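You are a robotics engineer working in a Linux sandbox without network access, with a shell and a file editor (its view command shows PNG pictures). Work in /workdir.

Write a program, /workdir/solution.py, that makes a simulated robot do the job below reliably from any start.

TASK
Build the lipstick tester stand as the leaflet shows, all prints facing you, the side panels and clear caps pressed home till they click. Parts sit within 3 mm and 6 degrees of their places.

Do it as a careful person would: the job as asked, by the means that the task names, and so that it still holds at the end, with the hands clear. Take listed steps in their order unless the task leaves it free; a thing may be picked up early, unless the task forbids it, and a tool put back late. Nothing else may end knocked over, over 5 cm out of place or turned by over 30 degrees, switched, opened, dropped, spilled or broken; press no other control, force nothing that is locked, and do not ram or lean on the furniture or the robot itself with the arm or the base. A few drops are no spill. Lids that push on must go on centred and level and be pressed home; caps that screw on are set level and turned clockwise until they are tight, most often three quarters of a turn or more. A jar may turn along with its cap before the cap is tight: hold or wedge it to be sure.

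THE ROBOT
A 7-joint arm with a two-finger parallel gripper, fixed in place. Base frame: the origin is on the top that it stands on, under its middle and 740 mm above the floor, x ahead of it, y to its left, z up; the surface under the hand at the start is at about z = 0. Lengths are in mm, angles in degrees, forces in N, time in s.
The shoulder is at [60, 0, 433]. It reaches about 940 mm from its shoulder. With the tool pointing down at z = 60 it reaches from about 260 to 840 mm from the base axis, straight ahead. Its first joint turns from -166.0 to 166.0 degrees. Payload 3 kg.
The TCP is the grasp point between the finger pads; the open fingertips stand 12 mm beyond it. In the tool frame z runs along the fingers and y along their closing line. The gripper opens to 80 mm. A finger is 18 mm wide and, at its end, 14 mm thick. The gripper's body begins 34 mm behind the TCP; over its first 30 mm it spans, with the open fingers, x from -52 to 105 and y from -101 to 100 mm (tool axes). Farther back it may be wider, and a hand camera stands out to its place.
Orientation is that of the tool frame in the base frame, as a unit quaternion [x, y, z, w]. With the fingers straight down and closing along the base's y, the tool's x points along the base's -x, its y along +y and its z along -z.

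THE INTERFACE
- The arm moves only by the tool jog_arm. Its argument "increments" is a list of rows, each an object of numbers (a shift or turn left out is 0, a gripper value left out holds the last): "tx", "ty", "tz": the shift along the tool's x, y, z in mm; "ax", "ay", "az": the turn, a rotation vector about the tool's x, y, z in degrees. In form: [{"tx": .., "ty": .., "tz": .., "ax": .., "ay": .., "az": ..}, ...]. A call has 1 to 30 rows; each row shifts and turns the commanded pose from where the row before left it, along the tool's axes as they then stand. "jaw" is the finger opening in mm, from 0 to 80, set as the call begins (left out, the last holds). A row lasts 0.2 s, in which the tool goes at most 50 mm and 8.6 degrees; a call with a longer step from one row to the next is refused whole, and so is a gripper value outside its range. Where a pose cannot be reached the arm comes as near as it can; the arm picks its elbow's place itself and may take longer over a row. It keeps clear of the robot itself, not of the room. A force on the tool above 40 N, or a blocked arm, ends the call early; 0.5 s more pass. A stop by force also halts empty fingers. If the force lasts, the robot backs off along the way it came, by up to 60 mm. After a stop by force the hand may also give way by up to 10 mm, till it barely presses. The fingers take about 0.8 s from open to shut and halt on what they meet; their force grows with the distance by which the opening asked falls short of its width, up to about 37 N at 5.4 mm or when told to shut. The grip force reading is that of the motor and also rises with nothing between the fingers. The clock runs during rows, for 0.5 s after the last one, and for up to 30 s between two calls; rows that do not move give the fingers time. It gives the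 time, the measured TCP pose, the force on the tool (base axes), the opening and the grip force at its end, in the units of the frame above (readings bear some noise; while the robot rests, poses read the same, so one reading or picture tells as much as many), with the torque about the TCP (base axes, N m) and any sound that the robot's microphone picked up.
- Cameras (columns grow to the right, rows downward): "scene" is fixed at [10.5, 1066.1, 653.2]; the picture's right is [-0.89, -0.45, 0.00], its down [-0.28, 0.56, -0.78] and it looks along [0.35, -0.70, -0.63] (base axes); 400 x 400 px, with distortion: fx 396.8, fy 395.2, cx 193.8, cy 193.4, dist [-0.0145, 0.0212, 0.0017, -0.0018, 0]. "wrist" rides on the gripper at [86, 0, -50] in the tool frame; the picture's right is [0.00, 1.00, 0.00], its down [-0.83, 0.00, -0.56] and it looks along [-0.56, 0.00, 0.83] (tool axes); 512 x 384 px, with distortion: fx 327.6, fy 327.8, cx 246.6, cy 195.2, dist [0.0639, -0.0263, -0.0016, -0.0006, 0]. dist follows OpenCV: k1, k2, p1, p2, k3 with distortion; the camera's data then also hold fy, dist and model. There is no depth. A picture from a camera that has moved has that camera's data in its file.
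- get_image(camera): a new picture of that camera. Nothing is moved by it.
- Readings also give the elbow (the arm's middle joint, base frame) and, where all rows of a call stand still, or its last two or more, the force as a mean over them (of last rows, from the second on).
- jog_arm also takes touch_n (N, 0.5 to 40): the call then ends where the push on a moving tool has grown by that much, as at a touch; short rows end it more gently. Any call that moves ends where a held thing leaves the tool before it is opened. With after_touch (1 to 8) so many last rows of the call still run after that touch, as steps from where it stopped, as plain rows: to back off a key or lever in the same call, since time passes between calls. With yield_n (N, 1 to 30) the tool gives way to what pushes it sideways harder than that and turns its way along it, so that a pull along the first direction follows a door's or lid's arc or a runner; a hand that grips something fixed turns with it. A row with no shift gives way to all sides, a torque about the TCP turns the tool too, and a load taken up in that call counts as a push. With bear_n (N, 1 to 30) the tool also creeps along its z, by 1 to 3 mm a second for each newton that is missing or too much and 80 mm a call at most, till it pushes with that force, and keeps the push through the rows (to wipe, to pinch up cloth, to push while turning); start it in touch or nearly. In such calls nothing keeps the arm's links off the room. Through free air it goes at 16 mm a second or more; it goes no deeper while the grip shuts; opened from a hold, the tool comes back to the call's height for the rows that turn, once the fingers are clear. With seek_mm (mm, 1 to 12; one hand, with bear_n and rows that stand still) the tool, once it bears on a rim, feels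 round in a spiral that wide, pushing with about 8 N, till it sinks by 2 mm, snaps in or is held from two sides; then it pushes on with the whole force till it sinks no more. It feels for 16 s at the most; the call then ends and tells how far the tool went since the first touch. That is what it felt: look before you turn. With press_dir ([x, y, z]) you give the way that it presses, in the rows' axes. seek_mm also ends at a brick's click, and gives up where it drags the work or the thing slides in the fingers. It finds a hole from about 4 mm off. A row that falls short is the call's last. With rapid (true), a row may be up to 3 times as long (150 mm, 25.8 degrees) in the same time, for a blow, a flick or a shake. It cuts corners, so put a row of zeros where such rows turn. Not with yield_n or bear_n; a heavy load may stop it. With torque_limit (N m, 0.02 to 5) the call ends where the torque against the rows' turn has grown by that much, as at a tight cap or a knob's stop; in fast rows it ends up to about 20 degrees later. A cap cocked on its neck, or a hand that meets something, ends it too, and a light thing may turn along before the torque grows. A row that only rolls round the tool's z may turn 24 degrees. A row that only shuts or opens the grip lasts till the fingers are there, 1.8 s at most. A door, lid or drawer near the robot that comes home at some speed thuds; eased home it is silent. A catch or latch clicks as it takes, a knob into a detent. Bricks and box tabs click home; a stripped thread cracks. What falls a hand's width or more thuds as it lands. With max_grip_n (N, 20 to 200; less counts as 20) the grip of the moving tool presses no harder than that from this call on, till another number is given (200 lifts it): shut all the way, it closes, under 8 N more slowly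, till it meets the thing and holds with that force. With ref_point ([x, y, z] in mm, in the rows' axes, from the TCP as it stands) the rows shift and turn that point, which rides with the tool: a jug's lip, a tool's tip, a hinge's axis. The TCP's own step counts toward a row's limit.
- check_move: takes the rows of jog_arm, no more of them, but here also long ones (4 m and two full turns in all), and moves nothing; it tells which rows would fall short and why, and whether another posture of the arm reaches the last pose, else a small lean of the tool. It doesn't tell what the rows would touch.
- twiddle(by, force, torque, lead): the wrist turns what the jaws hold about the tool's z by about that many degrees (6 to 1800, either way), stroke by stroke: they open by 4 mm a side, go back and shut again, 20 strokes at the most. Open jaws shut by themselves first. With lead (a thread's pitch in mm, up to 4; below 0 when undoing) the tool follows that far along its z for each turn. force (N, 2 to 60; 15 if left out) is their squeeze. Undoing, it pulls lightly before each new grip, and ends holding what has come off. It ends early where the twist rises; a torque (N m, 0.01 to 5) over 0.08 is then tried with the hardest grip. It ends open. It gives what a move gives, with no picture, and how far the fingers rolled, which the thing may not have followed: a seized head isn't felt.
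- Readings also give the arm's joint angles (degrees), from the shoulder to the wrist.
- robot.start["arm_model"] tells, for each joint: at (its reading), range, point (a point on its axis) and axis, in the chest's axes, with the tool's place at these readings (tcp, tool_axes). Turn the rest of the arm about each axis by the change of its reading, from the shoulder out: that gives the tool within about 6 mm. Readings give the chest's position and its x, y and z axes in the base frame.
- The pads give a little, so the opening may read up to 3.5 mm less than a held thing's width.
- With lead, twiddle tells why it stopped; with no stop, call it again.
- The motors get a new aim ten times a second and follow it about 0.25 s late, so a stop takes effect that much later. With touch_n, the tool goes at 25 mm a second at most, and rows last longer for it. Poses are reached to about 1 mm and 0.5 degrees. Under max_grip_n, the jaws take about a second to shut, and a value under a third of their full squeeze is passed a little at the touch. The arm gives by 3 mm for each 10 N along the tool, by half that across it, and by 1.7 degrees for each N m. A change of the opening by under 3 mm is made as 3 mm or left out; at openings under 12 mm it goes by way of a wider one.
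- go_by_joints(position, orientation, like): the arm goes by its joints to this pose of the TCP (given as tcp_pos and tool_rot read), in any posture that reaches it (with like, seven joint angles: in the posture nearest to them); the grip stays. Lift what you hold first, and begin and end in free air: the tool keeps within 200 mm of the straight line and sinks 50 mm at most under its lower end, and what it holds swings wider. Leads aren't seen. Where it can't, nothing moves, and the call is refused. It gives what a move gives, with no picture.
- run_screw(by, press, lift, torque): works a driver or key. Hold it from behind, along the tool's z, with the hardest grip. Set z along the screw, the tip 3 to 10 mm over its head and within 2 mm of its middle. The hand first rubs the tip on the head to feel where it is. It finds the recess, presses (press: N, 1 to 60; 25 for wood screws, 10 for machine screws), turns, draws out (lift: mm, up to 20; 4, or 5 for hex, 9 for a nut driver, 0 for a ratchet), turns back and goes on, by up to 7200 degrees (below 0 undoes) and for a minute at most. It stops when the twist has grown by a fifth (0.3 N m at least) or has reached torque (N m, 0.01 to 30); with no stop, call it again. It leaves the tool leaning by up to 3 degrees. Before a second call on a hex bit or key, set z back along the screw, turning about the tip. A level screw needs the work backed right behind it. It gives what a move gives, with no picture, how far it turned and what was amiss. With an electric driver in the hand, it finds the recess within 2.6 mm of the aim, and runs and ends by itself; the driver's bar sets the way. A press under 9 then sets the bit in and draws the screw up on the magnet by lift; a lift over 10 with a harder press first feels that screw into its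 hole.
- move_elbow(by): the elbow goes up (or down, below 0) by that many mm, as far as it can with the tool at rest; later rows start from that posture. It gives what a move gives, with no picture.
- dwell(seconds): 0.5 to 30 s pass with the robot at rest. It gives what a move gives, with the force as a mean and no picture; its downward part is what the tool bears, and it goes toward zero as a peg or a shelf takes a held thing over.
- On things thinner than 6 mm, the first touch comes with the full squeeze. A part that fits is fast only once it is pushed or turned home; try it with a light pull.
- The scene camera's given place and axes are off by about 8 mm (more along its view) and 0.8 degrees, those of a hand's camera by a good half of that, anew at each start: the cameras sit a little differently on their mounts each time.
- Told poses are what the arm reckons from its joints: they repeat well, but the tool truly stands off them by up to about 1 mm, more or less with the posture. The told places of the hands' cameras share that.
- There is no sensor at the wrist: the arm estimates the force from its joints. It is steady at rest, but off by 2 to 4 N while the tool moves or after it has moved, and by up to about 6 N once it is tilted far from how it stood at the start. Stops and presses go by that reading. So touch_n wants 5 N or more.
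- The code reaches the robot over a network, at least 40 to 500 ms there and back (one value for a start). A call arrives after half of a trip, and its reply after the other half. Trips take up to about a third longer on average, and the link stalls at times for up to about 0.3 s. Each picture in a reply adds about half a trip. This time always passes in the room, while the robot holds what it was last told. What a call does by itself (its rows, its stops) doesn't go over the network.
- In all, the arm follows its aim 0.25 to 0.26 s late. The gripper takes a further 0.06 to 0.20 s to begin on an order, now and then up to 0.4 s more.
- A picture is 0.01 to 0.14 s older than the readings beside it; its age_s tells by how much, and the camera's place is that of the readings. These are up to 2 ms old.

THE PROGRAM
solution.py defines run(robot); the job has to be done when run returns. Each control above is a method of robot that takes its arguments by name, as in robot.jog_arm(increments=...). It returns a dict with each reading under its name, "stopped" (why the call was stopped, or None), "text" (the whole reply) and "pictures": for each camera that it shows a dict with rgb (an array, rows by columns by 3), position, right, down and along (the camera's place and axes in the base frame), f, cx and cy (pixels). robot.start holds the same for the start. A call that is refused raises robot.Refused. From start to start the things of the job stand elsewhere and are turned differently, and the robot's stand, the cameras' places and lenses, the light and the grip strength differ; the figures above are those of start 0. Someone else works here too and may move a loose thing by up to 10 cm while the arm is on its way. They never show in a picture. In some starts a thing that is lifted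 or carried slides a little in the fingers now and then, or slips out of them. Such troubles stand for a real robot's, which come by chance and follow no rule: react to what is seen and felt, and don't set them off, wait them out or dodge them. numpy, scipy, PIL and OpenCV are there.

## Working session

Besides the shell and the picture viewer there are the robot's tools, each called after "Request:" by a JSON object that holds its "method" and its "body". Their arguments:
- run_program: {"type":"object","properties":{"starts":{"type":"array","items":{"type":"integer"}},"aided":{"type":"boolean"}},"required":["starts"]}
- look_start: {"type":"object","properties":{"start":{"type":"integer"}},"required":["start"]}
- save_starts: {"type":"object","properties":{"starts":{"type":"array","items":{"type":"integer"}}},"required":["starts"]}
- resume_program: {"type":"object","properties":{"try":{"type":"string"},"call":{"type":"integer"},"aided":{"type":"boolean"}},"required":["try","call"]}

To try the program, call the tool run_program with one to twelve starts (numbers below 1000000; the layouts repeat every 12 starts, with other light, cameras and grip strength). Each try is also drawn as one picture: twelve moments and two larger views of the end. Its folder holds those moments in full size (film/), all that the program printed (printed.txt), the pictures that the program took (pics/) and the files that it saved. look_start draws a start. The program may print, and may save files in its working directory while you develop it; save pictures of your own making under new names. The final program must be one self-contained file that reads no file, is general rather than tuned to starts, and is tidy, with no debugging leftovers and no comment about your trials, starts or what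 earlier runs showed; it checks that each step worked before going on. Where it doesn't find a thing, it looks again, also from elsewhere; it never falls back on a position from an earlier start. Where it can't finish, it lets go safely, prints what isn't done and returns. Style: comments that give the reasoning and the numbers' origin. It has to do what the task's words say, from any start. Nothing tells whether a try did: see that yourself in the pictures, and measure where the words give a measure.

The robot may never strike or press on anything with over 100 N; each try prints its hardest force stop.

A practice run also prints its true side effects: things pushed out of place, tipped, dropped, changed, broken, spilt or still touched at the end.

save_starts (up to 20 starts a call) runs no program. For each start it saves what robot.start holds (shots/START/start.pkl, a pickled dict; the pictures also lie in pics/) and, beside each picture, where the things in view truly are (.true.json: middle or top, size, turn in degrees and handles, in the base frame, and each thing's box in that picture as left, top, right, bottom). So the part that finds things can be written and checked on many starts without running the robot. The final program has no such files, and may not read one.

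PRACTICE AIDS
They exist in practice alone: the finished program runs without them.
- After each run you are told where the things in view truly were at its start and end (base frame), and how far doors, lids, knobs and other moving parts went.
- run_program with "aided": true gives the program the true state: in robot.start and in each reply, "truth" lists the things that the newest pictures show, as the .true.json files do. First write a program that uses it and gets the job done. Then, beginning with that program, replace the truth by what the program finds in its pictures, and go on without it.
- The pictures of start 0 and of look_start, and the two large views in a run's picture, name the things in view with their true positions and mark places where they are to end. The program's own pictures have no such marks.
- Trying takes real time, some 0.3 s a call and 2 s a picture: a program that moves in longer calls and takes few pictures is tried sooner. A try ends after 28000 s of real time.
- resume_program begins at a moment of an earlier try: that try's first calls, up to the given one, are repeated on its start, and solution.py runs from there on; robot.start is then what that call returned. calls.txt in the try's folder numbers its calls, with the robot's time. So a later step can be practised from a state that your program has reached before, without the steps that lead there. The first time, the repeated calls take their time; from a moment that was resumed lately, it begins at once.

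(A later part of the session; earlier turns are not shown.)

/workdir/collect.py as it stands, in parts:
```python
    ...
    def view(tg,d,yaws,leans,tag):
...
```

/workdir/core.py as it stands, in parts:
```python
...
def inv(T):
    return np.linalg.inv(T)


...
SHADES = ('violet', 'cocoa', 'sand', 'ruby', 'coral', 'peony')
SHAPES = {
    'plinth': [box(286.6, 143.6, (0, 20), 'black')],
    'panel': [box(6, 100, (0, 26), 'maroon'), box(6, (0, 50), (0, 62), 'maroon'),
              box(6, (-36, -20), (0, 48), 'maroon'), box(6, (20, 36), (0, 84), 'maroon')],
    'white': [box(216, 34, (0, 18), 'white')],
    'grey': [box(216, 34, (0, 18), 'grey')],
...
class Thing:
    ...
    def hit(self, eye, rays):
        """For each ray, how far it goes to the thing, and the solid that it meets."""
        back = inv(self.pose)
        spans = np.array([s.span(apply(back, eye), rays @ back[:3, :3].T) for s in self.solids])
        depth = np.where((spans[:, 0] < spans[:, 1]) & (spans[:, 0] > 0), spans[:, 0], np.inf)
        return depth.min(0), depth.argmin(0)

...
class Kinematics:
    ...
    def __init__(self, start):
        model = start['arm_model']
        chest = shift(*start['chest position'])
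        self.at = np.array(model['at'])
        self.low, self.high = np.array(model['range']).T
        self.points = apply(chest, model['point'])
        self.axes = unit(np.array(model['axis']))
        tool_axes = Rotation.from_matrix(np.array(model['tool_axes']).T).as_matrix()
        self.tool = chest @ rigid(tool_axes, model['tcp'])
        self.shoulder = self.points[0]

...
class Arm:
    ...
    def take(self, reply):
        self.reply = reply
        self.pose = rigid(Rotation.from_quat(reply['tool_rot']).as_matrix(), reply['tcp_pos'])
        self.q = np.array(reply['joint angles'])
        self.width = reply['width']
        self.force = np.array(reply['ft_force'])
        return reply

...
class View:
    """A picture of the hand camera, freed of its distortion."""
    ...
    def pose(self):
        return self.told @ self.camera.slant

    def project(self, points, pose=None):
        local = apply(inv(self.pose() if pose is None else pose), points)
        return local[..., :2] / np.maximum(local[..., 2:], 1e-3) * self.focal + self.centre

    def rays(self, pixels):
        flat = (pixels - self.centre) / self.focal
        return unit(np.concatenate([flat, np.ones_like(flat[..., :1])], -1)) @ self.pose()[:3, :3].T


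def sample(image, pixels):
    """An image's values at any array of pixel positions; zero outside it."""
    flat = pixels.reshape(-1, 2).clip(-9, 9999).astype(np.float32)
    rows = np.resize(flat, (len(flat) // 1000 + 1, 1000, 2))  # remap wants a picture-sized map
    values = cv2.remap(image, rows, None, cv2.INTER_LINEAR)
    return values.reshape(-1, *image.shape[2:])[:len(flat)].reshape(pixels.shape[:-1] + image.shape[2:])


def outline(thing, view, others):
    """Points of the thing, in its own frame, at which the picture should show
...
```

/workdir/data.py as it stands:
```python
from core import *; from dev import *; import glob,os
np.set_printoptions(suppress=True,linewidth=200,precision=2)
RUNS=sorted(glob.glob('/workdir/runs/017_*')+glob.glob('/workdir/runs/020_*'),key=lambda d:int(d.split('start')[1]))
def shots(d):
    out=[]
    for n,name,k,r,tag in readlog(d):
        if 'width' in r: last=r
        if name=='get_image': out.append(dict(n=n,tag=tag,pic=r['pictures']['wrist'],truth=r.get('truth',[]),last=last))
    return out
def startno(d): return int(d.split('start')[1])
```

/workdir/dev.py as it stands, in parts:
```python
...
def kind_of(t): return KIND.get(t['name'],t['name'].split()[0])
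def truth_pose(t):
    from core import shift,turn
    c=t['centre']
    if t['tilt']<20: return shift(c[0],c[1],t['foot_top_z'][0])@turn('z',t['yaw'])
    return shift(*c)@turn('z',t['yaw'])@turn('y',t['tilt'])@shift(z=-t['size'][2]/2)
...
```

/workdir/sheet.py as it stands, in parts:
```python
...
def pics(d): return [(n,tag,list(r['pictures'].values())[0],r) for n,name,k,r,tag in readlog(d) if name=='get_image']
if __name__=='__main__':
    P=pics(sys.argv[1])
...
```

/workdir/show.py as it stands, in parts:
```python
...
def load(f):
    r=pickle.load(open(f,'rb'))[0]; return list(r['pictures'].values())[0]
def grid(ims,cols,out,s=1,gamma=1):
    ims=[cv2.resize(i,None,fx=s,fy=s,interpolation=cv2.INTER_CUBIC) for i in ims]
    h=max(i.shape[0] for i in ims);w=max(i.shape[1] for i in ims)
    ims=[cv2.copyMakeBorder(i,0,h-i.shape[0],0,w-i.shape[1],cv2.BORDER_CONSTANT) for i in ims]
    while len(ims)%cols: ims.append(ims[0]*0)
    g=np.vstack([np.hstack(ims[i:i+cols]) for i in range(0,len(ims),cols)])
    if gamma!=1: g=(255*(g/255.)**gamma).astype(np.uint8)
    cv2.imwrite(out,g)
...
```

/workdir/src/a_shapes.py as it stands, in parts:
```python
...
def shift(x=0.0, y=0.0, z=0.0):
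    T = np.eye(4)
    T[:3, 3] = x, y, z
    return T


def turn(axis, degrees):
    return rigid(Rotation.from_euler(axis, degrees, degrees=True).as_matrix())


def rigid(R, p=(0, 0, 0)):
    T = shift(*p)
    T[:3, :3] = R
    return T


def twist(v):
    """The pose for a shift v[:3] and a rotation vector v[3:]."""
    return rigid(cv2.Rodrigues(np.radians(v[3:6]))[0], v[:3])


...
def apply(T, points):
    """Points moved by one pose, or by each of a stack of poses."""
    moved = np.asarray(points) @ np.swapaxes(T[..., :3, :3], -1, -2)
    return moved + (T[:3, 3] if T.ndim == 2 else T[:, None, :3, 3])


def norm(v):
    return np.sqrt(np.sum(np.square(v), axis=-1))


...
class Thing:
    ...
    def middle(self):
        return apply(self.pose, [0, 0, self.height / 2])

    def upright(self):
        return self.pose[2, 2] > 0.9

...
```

View /workdir/v/a.png

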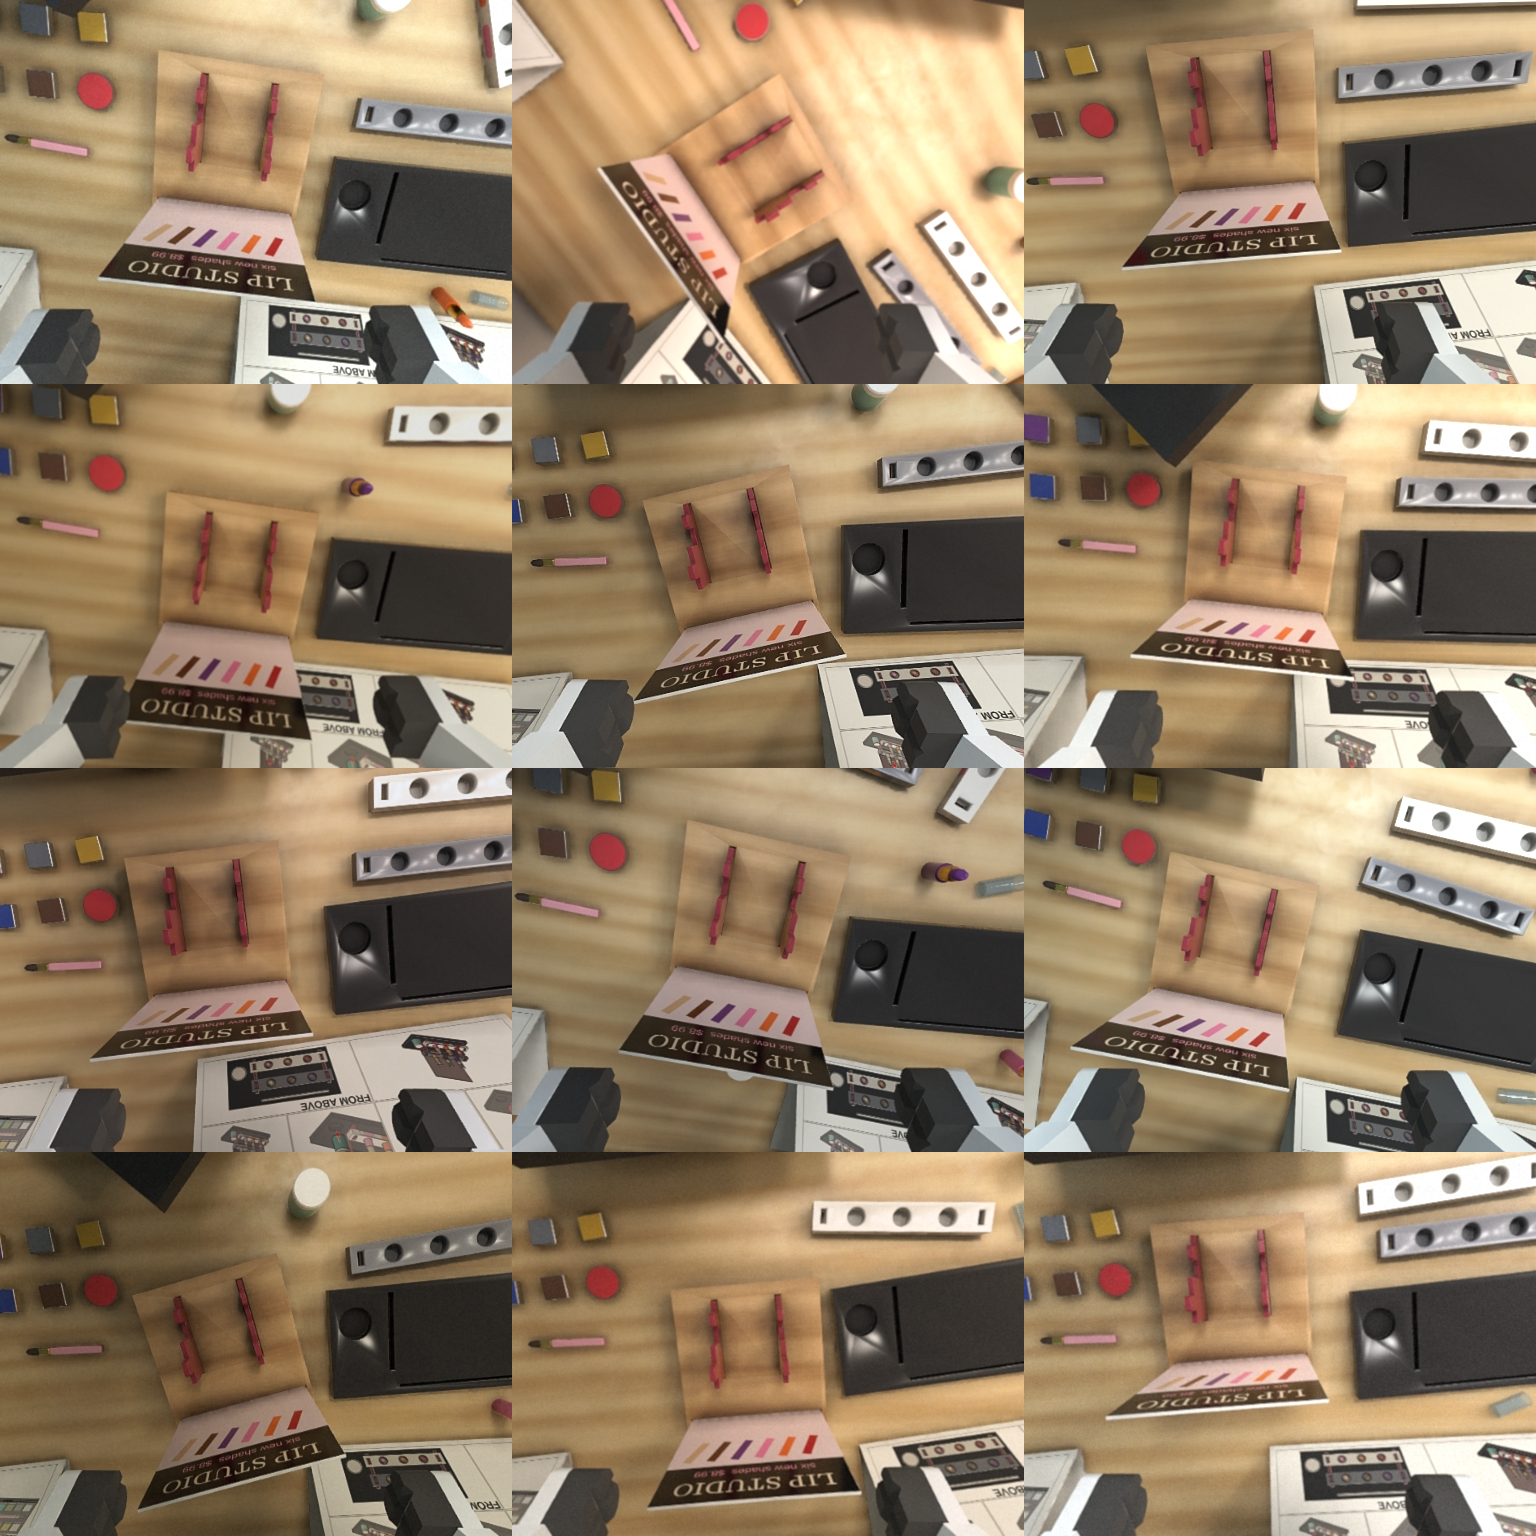

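```bash
cd /workdir && cat > calall.py <<'E'
# calibrate logged runs with the truth plinth as the start value; cache to calib.pkl
from data import *
class Cam:
    def __init__(s,S):
        x=S[0]; T=rigid(Rotation.from_quat(x['last']['tool_rot']).as_matrix(),x['last']['tcp_pos']); p=x['pic']
        s.in_tool=inv(T)@rigid(np.array([p['right'],p['down'],p['along']]).T,p['position']); s.slant=np.eye(4)
def edges(view,pix,nor,reach):
    st=np.arange(-2*reach-2,2*reach+2.01,.5)
    line=sample(view.rgb,pix[:,None]+st[:,None]*nor[:,None])[...,0]
    g=gaussian_filter1d(line,1.2,axis=1,order=1)
    inner=gaussian_filter1d(np.roll(line,5,1),1.5,axis=1)
    sc=np.maximum(g,0)*np.exp(-.5*(st/reach)**2)/(1+(inner/90)**2)
    i=sc[:,2:-2].argmax(1)+2;k=np.arange(len(i))
    for _ in range(2): i=np.clip(i+np.argmax([g[k,i-1],g[k,i],g[k,i+1]],0)-1,1,len(st)-2)
    d=st[i]+.25*np.clip((g[k,i-1]-g[k,i+1])/np.minimum(g[k,i-1]-2*g[k,i]+g[k,i+1],-1e-6),-1,1)
    return d,np.clip(g[k,i]/6,0,1)
def calib(S,top=True):
    cam=Cam(S); V=[View(s['pic'],cam,s['last']['width']) for s in S if s['tag']=='cal']
    th=[Thing(kind_of(t),truth_pose(t)) for t in S[0]['truth'] if kind_of(t) in SHAPES]
    pl=[t for t in th if t.kind=='plinth'][0]; P0=pl.pose.copy(); x=np.zeros(9); sig=np.array([5,5,5,.5,.5,.5,20,20,5])
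    def setx(x): cam.slant=twist(x[:6]); pl.pose=P0@twist(np.r_[x[6:8],0,0,0,x[8]])
    for reach in (10,8,6,4,3,2,1.5,1.5):
        O=[]
        for v in V:
            p,u,n,c=outline(pl,v,[t for t in th if t is not pl])
            if top: m=p[:,2]>19; p,u,n=p[m],u[m],n[m]
            d,w=edges(v,u,n,reach); O.append((v,p,u+d[:,None]*n,n,w))
        def res(x):
            setx(x); return np.concatenate([((v.project(apply(pl.pose,p))-u)*n).sum(1)*w for v,p,u,n,w in O]+[x/sig])
        x=least_squares(res,x,loss='cauchy',f_scale=reach/4).x
    r=res(x); return cam,x,np.median(abs(r)),len(r)
if __name__=='__main__':
    out={}
    for d in RUNS:
        S=shots(d)
        for top in (False,True):
            cam,x,m,n=calib(S,top); print(startno(d),x,round(m,2),n)
        out[startno(d)]=(cam.in_tool,cam.slant)
    pickle.dump(out,open('calib.pkl','wb'))
E
time python calall.py
```

```text
13 [ 3.59  0.61  1.36  0.44 -0.02 -1.73  0.63  0.05  2.49] 0.1 1022
13 [ 3.61  0.6   1.36  0.44 -0.02 -1.73  0.63  0.05  2.48] 0.1 1015
14 [ 1.1  -4.39 -7.94 -0.87  0.27 -0.05 -1.65 -0.49 -0.19] 0.16 997
14 [ 1.1  -4.4  -7.94 -0.87  0.27 -0.05 -1.65 -0.49 -0.19] 0.16 989
15 [ 8.42  0.11 -3.57  0.4  -0.08  0.49 -0.52  0.32 -0.3 ] 0.14 1015
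15 [ 8.44  0.1  -3.57  0.4  -0.08  0.5  -0.52  0.32 -0.31] 0.14 1007
16 [-3.72  2.11 -6.84  0.34  0.6  -1.29  0.68  0.29  1.18] 0.14 1014
16 [-3.77  2.35 -6.81  0.37  0.61 -1.28  0.67  0.27  1.16] 0.14 931
17 [-0.69  1.9  -0.64  0.3  -0.44 -0.22  0.7   0.14 -0.09] 0.11 1028
17 [-0.75  1.96 -0.63  0.31 -0.42 -0.24  0.7   0.13 -0.08] 0.11 945
18 [-7.02  0.42  2.59  0.25 -0.05  0.    0.25 -0.32  0.09] 0.15 1034
18 [-6.91  0.94  2.65  0.33 -0.07  0.    0.24 -0.35  0.08] 0.12 950
19 [-4.46 -3.43  2.93  0.27  0.34  0.13  0.48  0.62 -0.13] 0.13 1025
19 [-4.46 -3.44  2.93  0.27  0.34  0.13  0.48  0.62 -0.13] 0.13 1016
20 [ 0.16  1.9   6.45 -0.3   0.01 -0.6   0.16  0.95  0.26] 0.13 1025
20 [ 0.17  1.9   6.45 -0.3   0.01 -0.59  0.16  0.95  0.25] 0.13 1019
21 [-1.16 -0.28  0.03 -0.08  0.07 -0.64  0.71  0.5   0.26] 0.13 1019
21 [-1.16 -0.28  0.03 -0.08  0.07 -0.64  0.71  0.5   0.26] 0.13 1011
22 [-1.34 -4.28 -0.33  0.05 -0.12 -0.45 -0.27 -0.34  0.5 ] 0.15 1018
22 [-1.32 -4.29 -0.33  0.05 -0.12 -0.44 -0.27 -0.35  0.49] 0.15 1009
23 [ 2.21 -1.79 -1.6   0.69  0.04 -0.58 -0.36  0.18  1.22] 0.22 1017
23 [ 2.24 -1.8  -1.6   0.69  0.04 -0.58 -0.35  0.18  1.21] 0.22 1008
24 [-0.55 -5.33 -0.77  0.04 -0.48  0.06  0.54 -0.02  0.03] 0.11 1020
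24 [-0.56 -5.33 -0.77  0.04 -0.48  0.06  0.54 -0.02  0.03] 0.11 1011
real	0m8.038s
user	0m7.997s
sys	0m0.407s
```

```bash
cd /workdir && sed -i "s/for s in S if s\['tag'\]=='cal'\]/for s in S if s['tag']=='cal' or (top and s['tag']=='survey')]/; s/if top: m=p/if len(p)<5: continue\n            if top: m=p/" calall.py && python calall.py; python - <<'E'
from data import *
S=shots(RUNS[0]); print([t for t in S[0]['truth']][:3]); print(S[0]['pic'].keys())
E
```

```text
13 [ 3.59  0.61  1.36  0.44 -0.02 -1.73  0.63  0.05  2.49] 0.1 1022
13 [ 6.05  0.84  1.37  0.45 -0.51  0.81  0.56  0.03 -0.11] 0.12 1291
14 [ 1.1  -4.39 -7.94 -0.87  0.27 -0.05 -1.65 -0.49 -0.19] 0.16 997
14 [ 0.42 -3.83 -8.04 -0.77  0.4  -0.51 -1.64 -0.48  0.29] 0.16 1289
15 [ 8.42  0.11 -3.57  0.4  -0.08  0.49 -0.52  0.32 -0.3 ] 0.14 1015
15 [ 7.12 -1.08 -3.62  0.2   0.16  0.01 -0.53  0.31  0.22] 0.14 1308
16 [-3.72  2.11 -6.84  0.34  0.6  -1.29  0.68  0.29  1.18] 0.14 1014
16 [-2.52  2.15 -6.88  0.34  0.37  0.08  0.69  0.28 -0.23] 0.18 1238
17 [-0.69  1.9  -0.64  0.3  -0.44 -0.22  0.7   0.14 -0.09] 0.11 1028
17 [-0.56  1.98 -0.67  0.31 -0.46 -0.23  0.7   0.13 -0.08] 0.11 1296
18 [-7.02  0.42  2.59  0.25 -0.05  0.    0.25 -0.32  0.09] 0.15 1034
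18 [-7.84  1.    2.63  0.34  0.1  -0.01  0.24 -0.31  0.12] 0.15 1287
19 [-4.46 -3.43  2.93  0.27  0.34  0.13  0.48  0.62 -0.13] 0.13 1025
19 [-4.69 -3.32  2.92  0.29  0.38 -0.23  0.49  0.62  0.24] 0.12 1360
20 [ 0.16  1.9   6.45 -0.3   0.01 -0.6   0.16  0.95  0.26] 0.13 1025
20 [ 0.66  2.15  6.33 -0.26 -0.09 -0.03  0.24  0.97 -0.31] 0.14 1310
21 [-1.16 -0.28  0.03 -0.08  0.07 -0.64  0.71  0.5   0.26] 0.13 1019
21 [-0.97  0.15 -0.07 -0.    0.04 -0.36  0.75  0.52 -0.03] 0.13 1367
22 [-1.34 -4.28 -0.33  0.05 -0.12 -0.45 -0.27 -0.34  0.5 ] 0.15 1018
22 [-2.46 -4.02 -0.33  0.1   0.09 -0.17 -0.35 -0.3   0.24] 0.15 1356
23 [ 2.21 -1.79 -1.6   0.69  0.04 -0.58 -0.36  0.18  1.22] 0.22 1017
23 [ 2.85 -3.02 -1.6   0.46 -0.07  0.36 -0.41  0.18  0.26] 0.22 1352
24 [-0.55 -5.33 -0.77  0.04 -0.48  0.06  0.54 -0.02  0.03] 0.11 1020
24 [-0.6  -5.63 -0.8  -0.02 -0.47  0.08  0.55 -0.02  0.02] 0.12 1358
[{'name': 'lipstick stand plinth', 'centre': [585.0, 46.0, 10.0], 'size': [287.0, 144.0, 20.0], 'yaw': -135.0, 'tilt': 0, 'foot_top_z': [0.0, 20.0]}, {'name': 'white tier bar', 'centre': [383.0, 232.0, 9.0], 'size': [216.0, 34.0, 18.0], 'yaw': -18.0, 'tilt': 0, 'foot_top_z': [0.0, 18.0]}, {'name': 'ruby tester lipstick', 'centre': [594.0, 228.0, 38.0], 'size': [21.0, 21.0, 75.0], 'yaw': 79.0, 'tilt': 0, 'foot_top_z': [0.0, 75.0]}]
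dict_keys(['position', 'right', 'down', 'along', 'f', 'cx', 'cy', 'fy', 'dist', 'model', 'age_s', 'rgb'])
```

```bash
cd /workdir && cat >> data.py <<'E'
class Cam:
    def __init__(s,n): s.in_tool,s.slant=pickle.load(open('/workdir/calib.pkl','rb'))[n]
E
cat > stats.py <<'E'
from data import *
rng=np.random.default_rng(0); out=[]
g=np.stack(np.meshgrid(np.arange(0,512,2.),np.arange(0,384,2.)),-1)
for d in RUNS:
    n=startno(d); cam=Cam(n); S=shots(d); P=truth_pose([t for t in S[0]['truth'] if kind_of(t)=='plinth'][0])
    for s in S:
        if s['tag'].split()[0] not in('cal','survey','look','pre','after'): continue
        v=View(s['pic'],cam,s['last']['width']); eye=v.pose()[:3,3]; R=v.rays(g)
        th=[Thing(kind_of(t),truth_pose(t)) for t in s['truth'] if kind_of(t) in SHAPES and (t['tilt']<5 or (kind_of(t)=='cap' and t['tilt']>85))]
        th+=[Thing('leaflet',P@shift(55,140)@turn('x',-25))]
        dep=np.where(R[...,2]<-.1,-eye[2]/np.minimum(R[...,2],-.1),1e4); X=apply(inv(P),eye+R*dep[...,None])
        lab=np.where((X[...,0]>-380)&(X[...,0]<170)&(X[...,1]>-300)&(X[...,1]<120),'wood','').astype('U16')
        for t in th:
            de,so=t.hit(eye,R); m=de<dep; names=np.array([f'{t.kind}{i}' for i in range(len(t.solids))] if t.kind in SHADES+('pot',) else [t.kind]*len(t.solids))
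            if t.kind=='cap' and (t.upright() or t.middle()[2]>15): names=np.array(['capup'])
            lab[m]=names[so[m]]; dep[m]=de[m]
        lab[v.clear[::2,::2]<1]=''; rgb=v.rgb[::2,::2]; rec={}
        for c in np.unique(lab):
            if c:
                m=cv2.erode((lab==c).astype(np.uint8),np.ones((3,3)))>0
                if m.sum()>3: x=rgb[m]; rec[c]=(m.sum(),x[rng.permutation(len(x))[:300]])
        out.append((n,s['n'],s['tag'],rec))
pickle.dump(out,open('stats.pkl','wb'))
E
time python stats.py; python - <<'E'
import pickle,numpy as np
np.set_printoptions(suppress=True,linewidth=200,precision=2)
O=pickle.load(open('/workdir/stats.pkl','rb'))
for n in range(13,25):
    W=np.array([np.median(r['wood'][1],0) for a,b,t,r in O if a==n and 'wood' in r and r['wood'][0]>3000]); L=np.log(W)
    f=np.c_[L[:,1],L[:,0]-L[:,1],L[:,1]-L[:,2]]
    K=np.array([np.median(r['plinth'][1],0) for a,b,t,r in O if a==n and 'plinth' in r and r['plinth'][0]>3000])
    print(n,len(W),np.median(W,0),np.median(f,0),f.std(0),'plinth',np.median(K,0),np.log(K[:,1]).std().round(2))
E
```

```text
13 85 [211.09 182.51 138.7 ] [5.21 0.14 0.28] [0.12 0.02 0.03] plinth [44.2  43.32 41.05] 0.24
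14 54 [214.79 168.52 120.36] [5.13 0.23 0.33] [0.13 0.02 0.03] plinth [46.59 41.35 39.44] 0.38
15 13 [185.15 154.55 112.96] [5.04 0.17 0.33] [0.06 0.01 0.03] plinth [45.41 43.39 41.44] 0.1
16 62 [196.81 161.21 112.13] [5.08 0.2  0.38] [0.11 0.02 0.04] plinth [44.94 40.72 35.37] 0.35
17 49 [205.67 174.21 126.33] [5.16 0.17 0.3 ] [0.09 0.02 0.04] plinth [43.12 41.09 39.4 ] 0.23
18 43 [216.97 177.16 135.32] [5.18 0.18 0.31] [0.13 0.02 0.04] plinth [47.8  44.9  41.72] 0.33
19 47 [197.8  158.51 115.57] [5.07 0.2  0.31] [0.11 0.02 0.03] plinth [42.23 38.68 37.87] 0.26
20 44 [182.32 157.09 120.87] [5.06 0.15 0.27] [0.14 0.01 0.03] plinth [36.05 35.89 35.43] 0.35
21 43 [209.02 185.71 143.  ] [5.22 0.13 0.26] [0.11 0.02 0.03] plinth [48.96 49.03 49.08] 0.22
22 43 [167.01 133.55  90.33] [4.89 0.21 0.4 ] [0.15 0.02 0.02] plinth [37.76 35.08 31.59] 0.16
23 43 [199.63 159.15 114.04] [5.07 0.22 0.35] [0.11 0.02 0.04] plinth [45.9 41.7 38.9] 0.19
24 43 [215.87 181.88 136.67] [5.2  0.17 0.28] [0.11 0.02 0.03] plinth [50.5  47.41 45.11] 0.26
real	1m29.666s
user	1m29.265s
sys	0m1.442s
```

```bash
cd /workdir && cat > st2.py <<'E'
import pickle,numpy as np,cv2
np.set_printoptions(suppress=True,linewidth=200,precision=2)
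O=pickle.load(open('/workdir/stats.pkl','rb'))
def feat(x):
    L=np.log(x+.06); return np.stack([np.log(x.mean(-1)+.06),L[...,0]-L[...,1],L[...,1]-L[...,2]],-1)
D={}
for n in range(13,25):
    W=np.median([np.median(r['wood'][1],0) for a,b,t,r in O if a==n and 'wood' in r and t in('cal','survey')],0)
    for a,b,t,r in O:
        if a==n:
            for c,(m,x) in r.items(): D.setdefault(c,[]).append(feat(x[:100]/W))
D={c:np.vstack(x) for c,x in D.items()}
if __name__=='__main__':
  ims=[]
  for c in sorted(D):
    x=D[c]; print(f'{c:9s}',len(x),*[np.percentile(x[:,i],[5,25,50,75,95]) for i in range(3)])
    row=[]
    for i,j,ri,rj in((1,2,(-.6,1.4),(-1.1,.9)),(1,0,(-.6,1.4),(-2.2,.6))):
        H=np.histogram2d(x[:,j],x[:,i],100,[rj,ri])[0][::-1]; im=cv2.applyColorMap((255*(H/H.max())**.35).astype(np.uint8),cv2.COLORMAP_INFERNO); im=cv2.resize(im,(150,150))
        cv2.drawMarker(im,(int(150*.6/2),int(150*rj[1]/(rj[1]-rj[0]))),(0,255,0),0,6); cv2.putText(im,c,(2,146),0,.45,(255,255,255)); row.append(im)
    ims.append(np.hstack(row))
  from show import grid; grid(ims,5,'v/a.png')
E
python st2.py
```

```text
cap       31236 [-0.24 -0.11 -0.02  0.06  0.22] [-0.2  -0.18 -0.16 -0.13 -0.07] [-0.25 -0.21 -0.18 -0.13 -0.05]
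capup     2010 [-0.68 -0.5  -0.33 -0.15  0.14] [-0.22 -0.16 -0.1  -0.03  0.09] [-0.32 -0.25 -0.16 -0.08  0.08]
card      14442 [-1.02 -0.46 -0.2  -0.02  0.2 ] [-0.12 -0.03  0.01  0.06  0.14] [-0.24 -0.2  -0.16 -0.04  0.12]
cocoa0    11909 [-1.5  -1.18 -0.99 -0.83 -0.57] [0.04 0.14 0.19 0.24 0.32] [-0.2  -0.04  0.14  0.2   0.33]
cocoa1    9159 [-1.08 -0.75 -0.6  -0.45 -0.28] [0.08 0.15 0.21 0.25 0.31] [0.24 0.43 0.56 0.7  0.85]
cocoa2    8038 [-1.27 -1.05 -0.89 -0.68 -0.05] [-0.03  0.18  0.24  0.28  0.33] [-0.14 -0.02  0.04  0.11  0.22]
coral0    12116 [-1.   -0.74 -0.59 -0.45 -0.21] [0.24 0.41 0.51 0.56 0.61] [-0.05  0.24  0.33  0.4   0.5 ]
coral1    8075 [-1.28 -0.73 -0.55 -0.45 -0.32] [0.12 0.21 0.25 0.3  0.44] [0.36 0.53 0.66 0.76 0.89]
coral2    8746 [-0.79 -0.58 -0.37 -0.19  0.07] [0.08 0.46 0.55 0.58 0.62] [0.   0.21 0.3  0.37 0.46]
grey      28683 [-1.18 -0.65 -0.28 -0.04  0.21] [-0.16 -0.14 -0.13 -0.1   0.03] [-0.31 -0.29 -0.27 -0.23 -0.03]
leaflet   25556 [-1.23 -0.49 -0.03  0.21  0.41] [-0.16 -0.14 -0.12 -0.09  0.04] [-0.25 -0.22 -0.2  -0.17  0.07]
panel     27901 [-1.95 -1.47 -1.   -0.7  -0.24] [0.14 0.51 0.68 0.8  0.91] [-0.45 -0.38 -0.32 -0.24 -0.  ]
peony0    11086 [-0.78 -0.53 -0.37 -0.22 -0.  ] [0.19 0.34 0.42 0.46 0.5 ] [-0.45 -0.38 -0.32 -0.26 -0.16]
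peony1    7356 [-1.41 -0.72 -0.56 -0.46 -0.31] [0.11 0.21 0.25 0.3  0.46] [0.21 0.45 0.59 0.71 0.82]
peony2    7644 [-0.56 -0.34 -0.12  0.06  0.23] [0.11 0.37 0.43 0.46 0.5 ] [-0.52 -0.49 -0.46 -0.42 -0.2 ]
plinth    45949 [-1.92 -1.46 -1.18 -1.01 -0.56] [-0.14 -0.11 -0.08  0.    0.09] [-0.26 -0.23 -0.2  -0.13  0.14]
pot0      11418 [-0.88 -0.57 -0.37 -0.17  0.04] [-0.39 -0.35 -0.31 -0.27 -0.2 ] [-0.16 -0.12 -0.08 -0.04  0.01]
pot1      10483 [-0.09  0.22  0.41  0.46  0.54] [-0.22 -0.16 -0.14 -0.12 -0.04] [-0.3  -0.27 -0.24 -0.21 -0.1 ]
ruby0     9710 [-1.2  -0.88 -0.74 -0.6  -0.29] [0.14 0.42 0.6  0.74 1.01] [-0.24 -0.17  0.01  0.06  0.13]
ruby1     6613 [-1.4  -0.79 -0.58 -0.44 -0.25] [0.1  0.2  0.24 0.29 0.45] [0.27 0.46 0.61 0.72 0.84]
ruby2     6230 [-1.14 -0.89 -0.69 -0.47  0.02] [0.06 0.79 0.94 1.04 1.15] [-0.36 -0.3  -0.25 -0.14 -0.01]
sand0     11693 [-0.91 -0.6  -0.45 -0.27 -0.08] [0.04 0.08 0.11 0.14 0.18] [-0.08  0.02  0.08  0.12  0.17]
sand1     8403 [-0.99 -0.68 -0.55 -0.44 -0.29] [0.08 0.17 0.22 0.25 0.31] [0.3  0.47 0.61 0.72 0.83]
sand2     8214 [-0.58 -0.33 -0.14  0.03  0.22] [-0.    0.05  0.07  0.09  0.14] [-0.07 -0.01  0.01  0.04  0.09]
violet0   11519 [-1.25 -1.   -0.81 -0.64 -0.41] [0.06 0.16 0.23 0.29 0.41] [-0.85 -0.64 -0.47 -0.33 -0.16]
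violet1   8397 [-1.03 -0.73 -0.56 -0.42 -0.25] [0.08 0.17 0.22 0.25 0.31] [0.12 0.42 0.55 0.68 0.82]
violet2   7619 [-1.02 -0.81 -0.63 -0.44 -0.01] [0.   0.26 0.32 0.37 0.43] [-0.9  -0.82 -0.74 -0.65 -0.16]
white     29106 [-0.76 -0.18  0.24  0.44  0.51] [-0.18 -0.15 -0.12 -0.08  0.04] [-0.29 -0.25 -0.23 -0.18 -0.05]
wood      59800 [-0.57 -0.15  0.04  0.18  0.3 ] [-0.07 -0.02  0.    0.03  0.08] [-0.07 -0.02  0.02  0.06  0.11]
```

View /workdir/v/a.png

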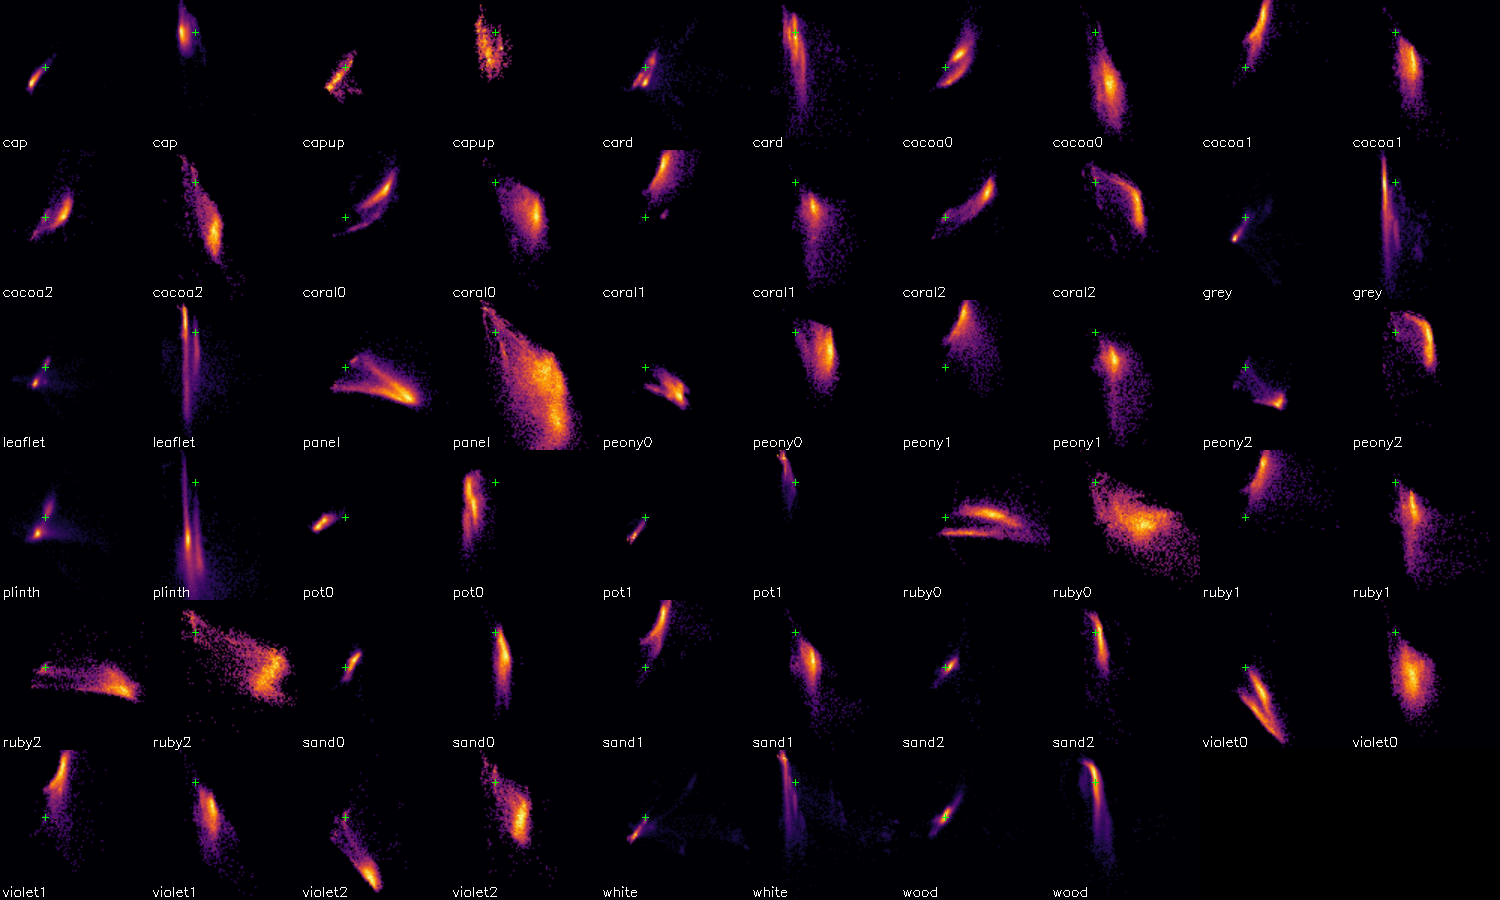

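```bash
cd /workdir && cat > crops.py <<'E'
from data import *; from show import grid; import sys
def crop(v,p,size,out=220):
    u=v.project(p); d=norm(p-v.pose()[:3,3]); s=out/(size*v.focal[0]/d)
    M=np.array([[s,0,out/2-s*u[0]],[0,s,out/2-s*u[1]]]); return cv2.warpAffine(v.rgb,M,(out,out),flags=cv2.INTER_CUBIC).clip(0,255).astype(np.uint8)[:,:,::-1].copy()
if __name__=='__main__':
  ims=[]
  for kind,size,cnt in(('sand',90,14),('cap',75,21)):
    L=[]
    for d in RUNS:
        cam=Cam(startno(d))
        for s in shots(d):
            if s['tag'] in('look '+kind,'pre '+kind):
                v=View(s['pic'],cam,s['last']['width']); c=[t for t in s['truth'] if kind_of(t)==kind and t['centre'][2]<50]
                if c:
                    t=min(c,key=lambda t:norm(v.project(np.array(t['centre']))-v.centre)); L.append(crop(v,np.array(t['centre']),size))
    ims+=[L[i] for i in np.linspace(0,len(L)-1,cnt).astype(int)]
  grid(ims,7,'v/a.png')
E
python crops.py
```

```text
(no output)
```

View /workdir/v/a.png

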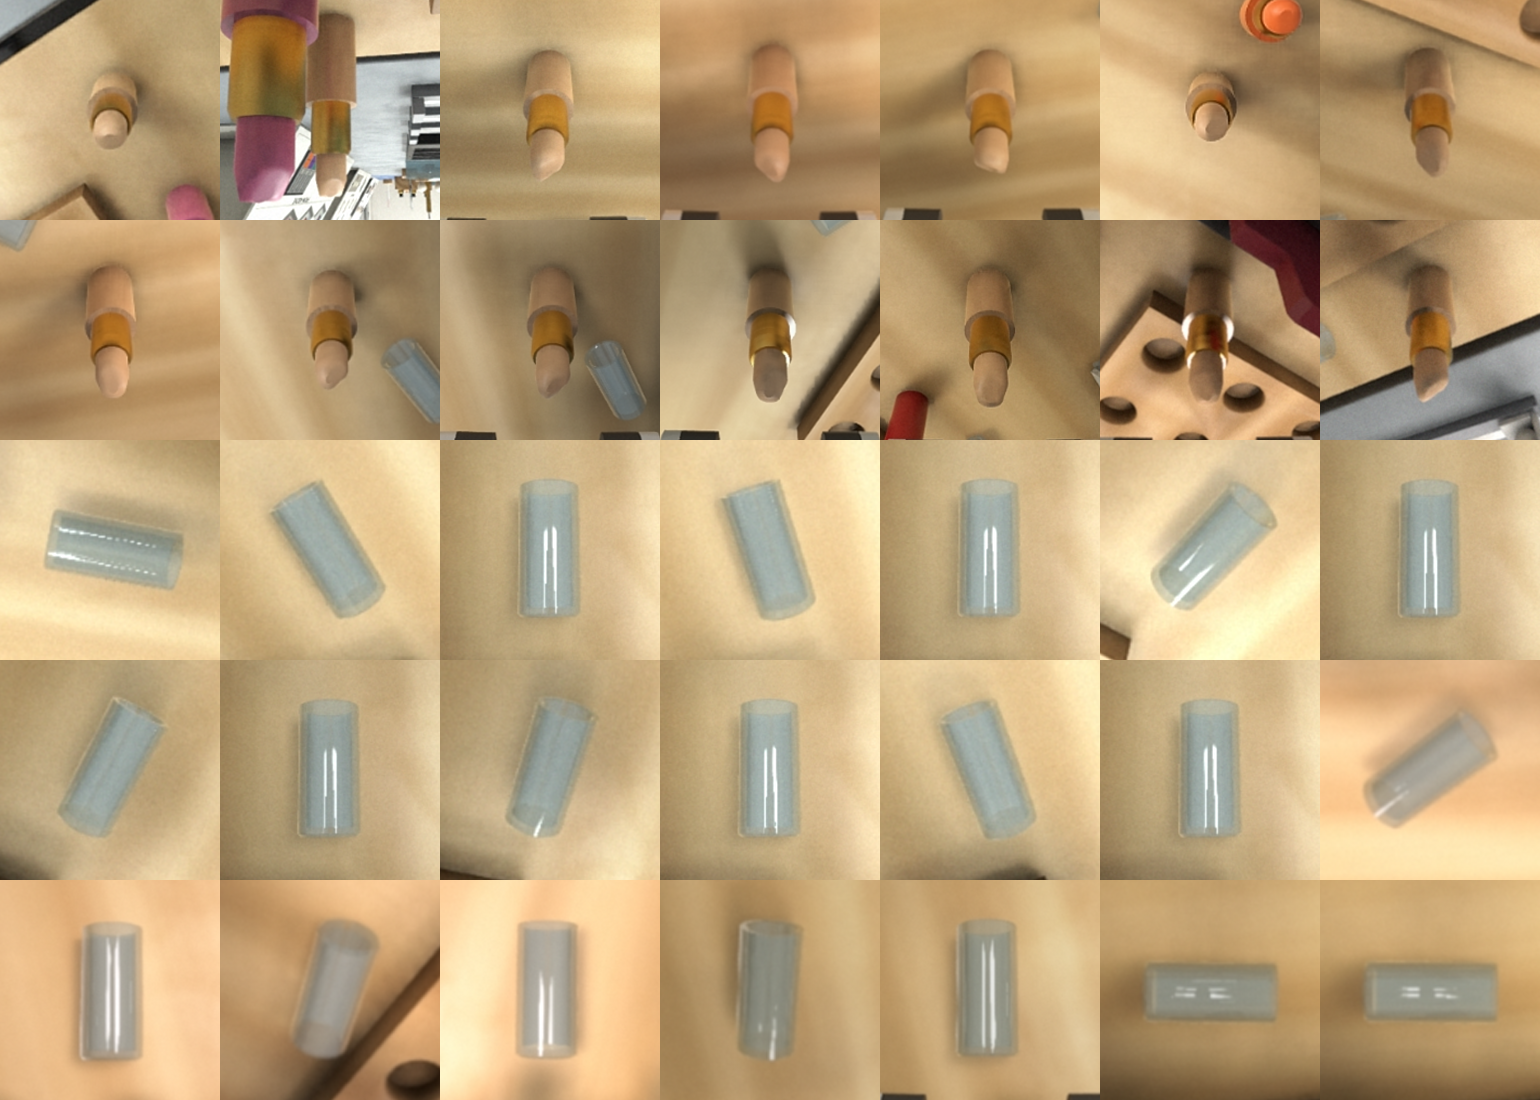

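```bash
cd /workdir && cat >> data.py <<'E'
def ortho(v,pose,xr,yr,s):
    g=np.stack(np.meshgrid(np.arange(xr[0],xr[1],1/s),np.arange(yr[1],yr[0],-1/s),[0]),-1)[:,:,0]
    return sample(v.rgb,v.project(apply(pose,g))).clip(0,255).astype(np.uint8)[:,:,::-1].copy()
E
python - <<'E'
from data import *; from show import grid
ims=[];cards=[]
for d in RUNS:
    cam=Cam(startno(d)); S=shots(d); best={}
    for s in S:
        if s['tag'].split()[0] not in('cal','survey','look','pre','after'): continue
        v=None
        for t in s['truth']:
            k=kind_of(t)
            if k in('white','grey','card') and t['tilt']<5 and t['foot_top_z'][0]<5:
                v=v or View(s['pic'],cam,s['last']['width']); P=truth_pose(t); e=apply(inv(P),v.pose()[:3,3])-[0,0,100*(k=='card')]
                pts=apply(P,[[-70,-17,9],[70,-17,9]] if k!='card' else [[-85,0,30],[85,0,30],[-85,0,200],[85,0,200]])
                sc=-e[1]/norm(e)**2*(sample(v.clear,v.project(pts)).min()>0)
                if sc>best.get(k,(0,))[0]: best[k]=(sc,v,P)
    row=[]
    for k in('white','grey'):
        row.append(ortho(best[k][1],best[k][2]@shift(0,-17,0)@turn('x',90),(-115,115),(-6,30),3) if k in best else np.zeros((108,690,3),np.uint8))
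    ims.append(np.hstack(row))
    if 'card' in best: cards.append(ortho(best['card'][1],best['card'][2]@shift(0,-1.5,0)@turn('x',90),(-100,100),(-10,220),1.15))
grid(ims,1,'v/a.png'); grid(cards,6,'v/b.png')
E
```

```text
(no output)
```

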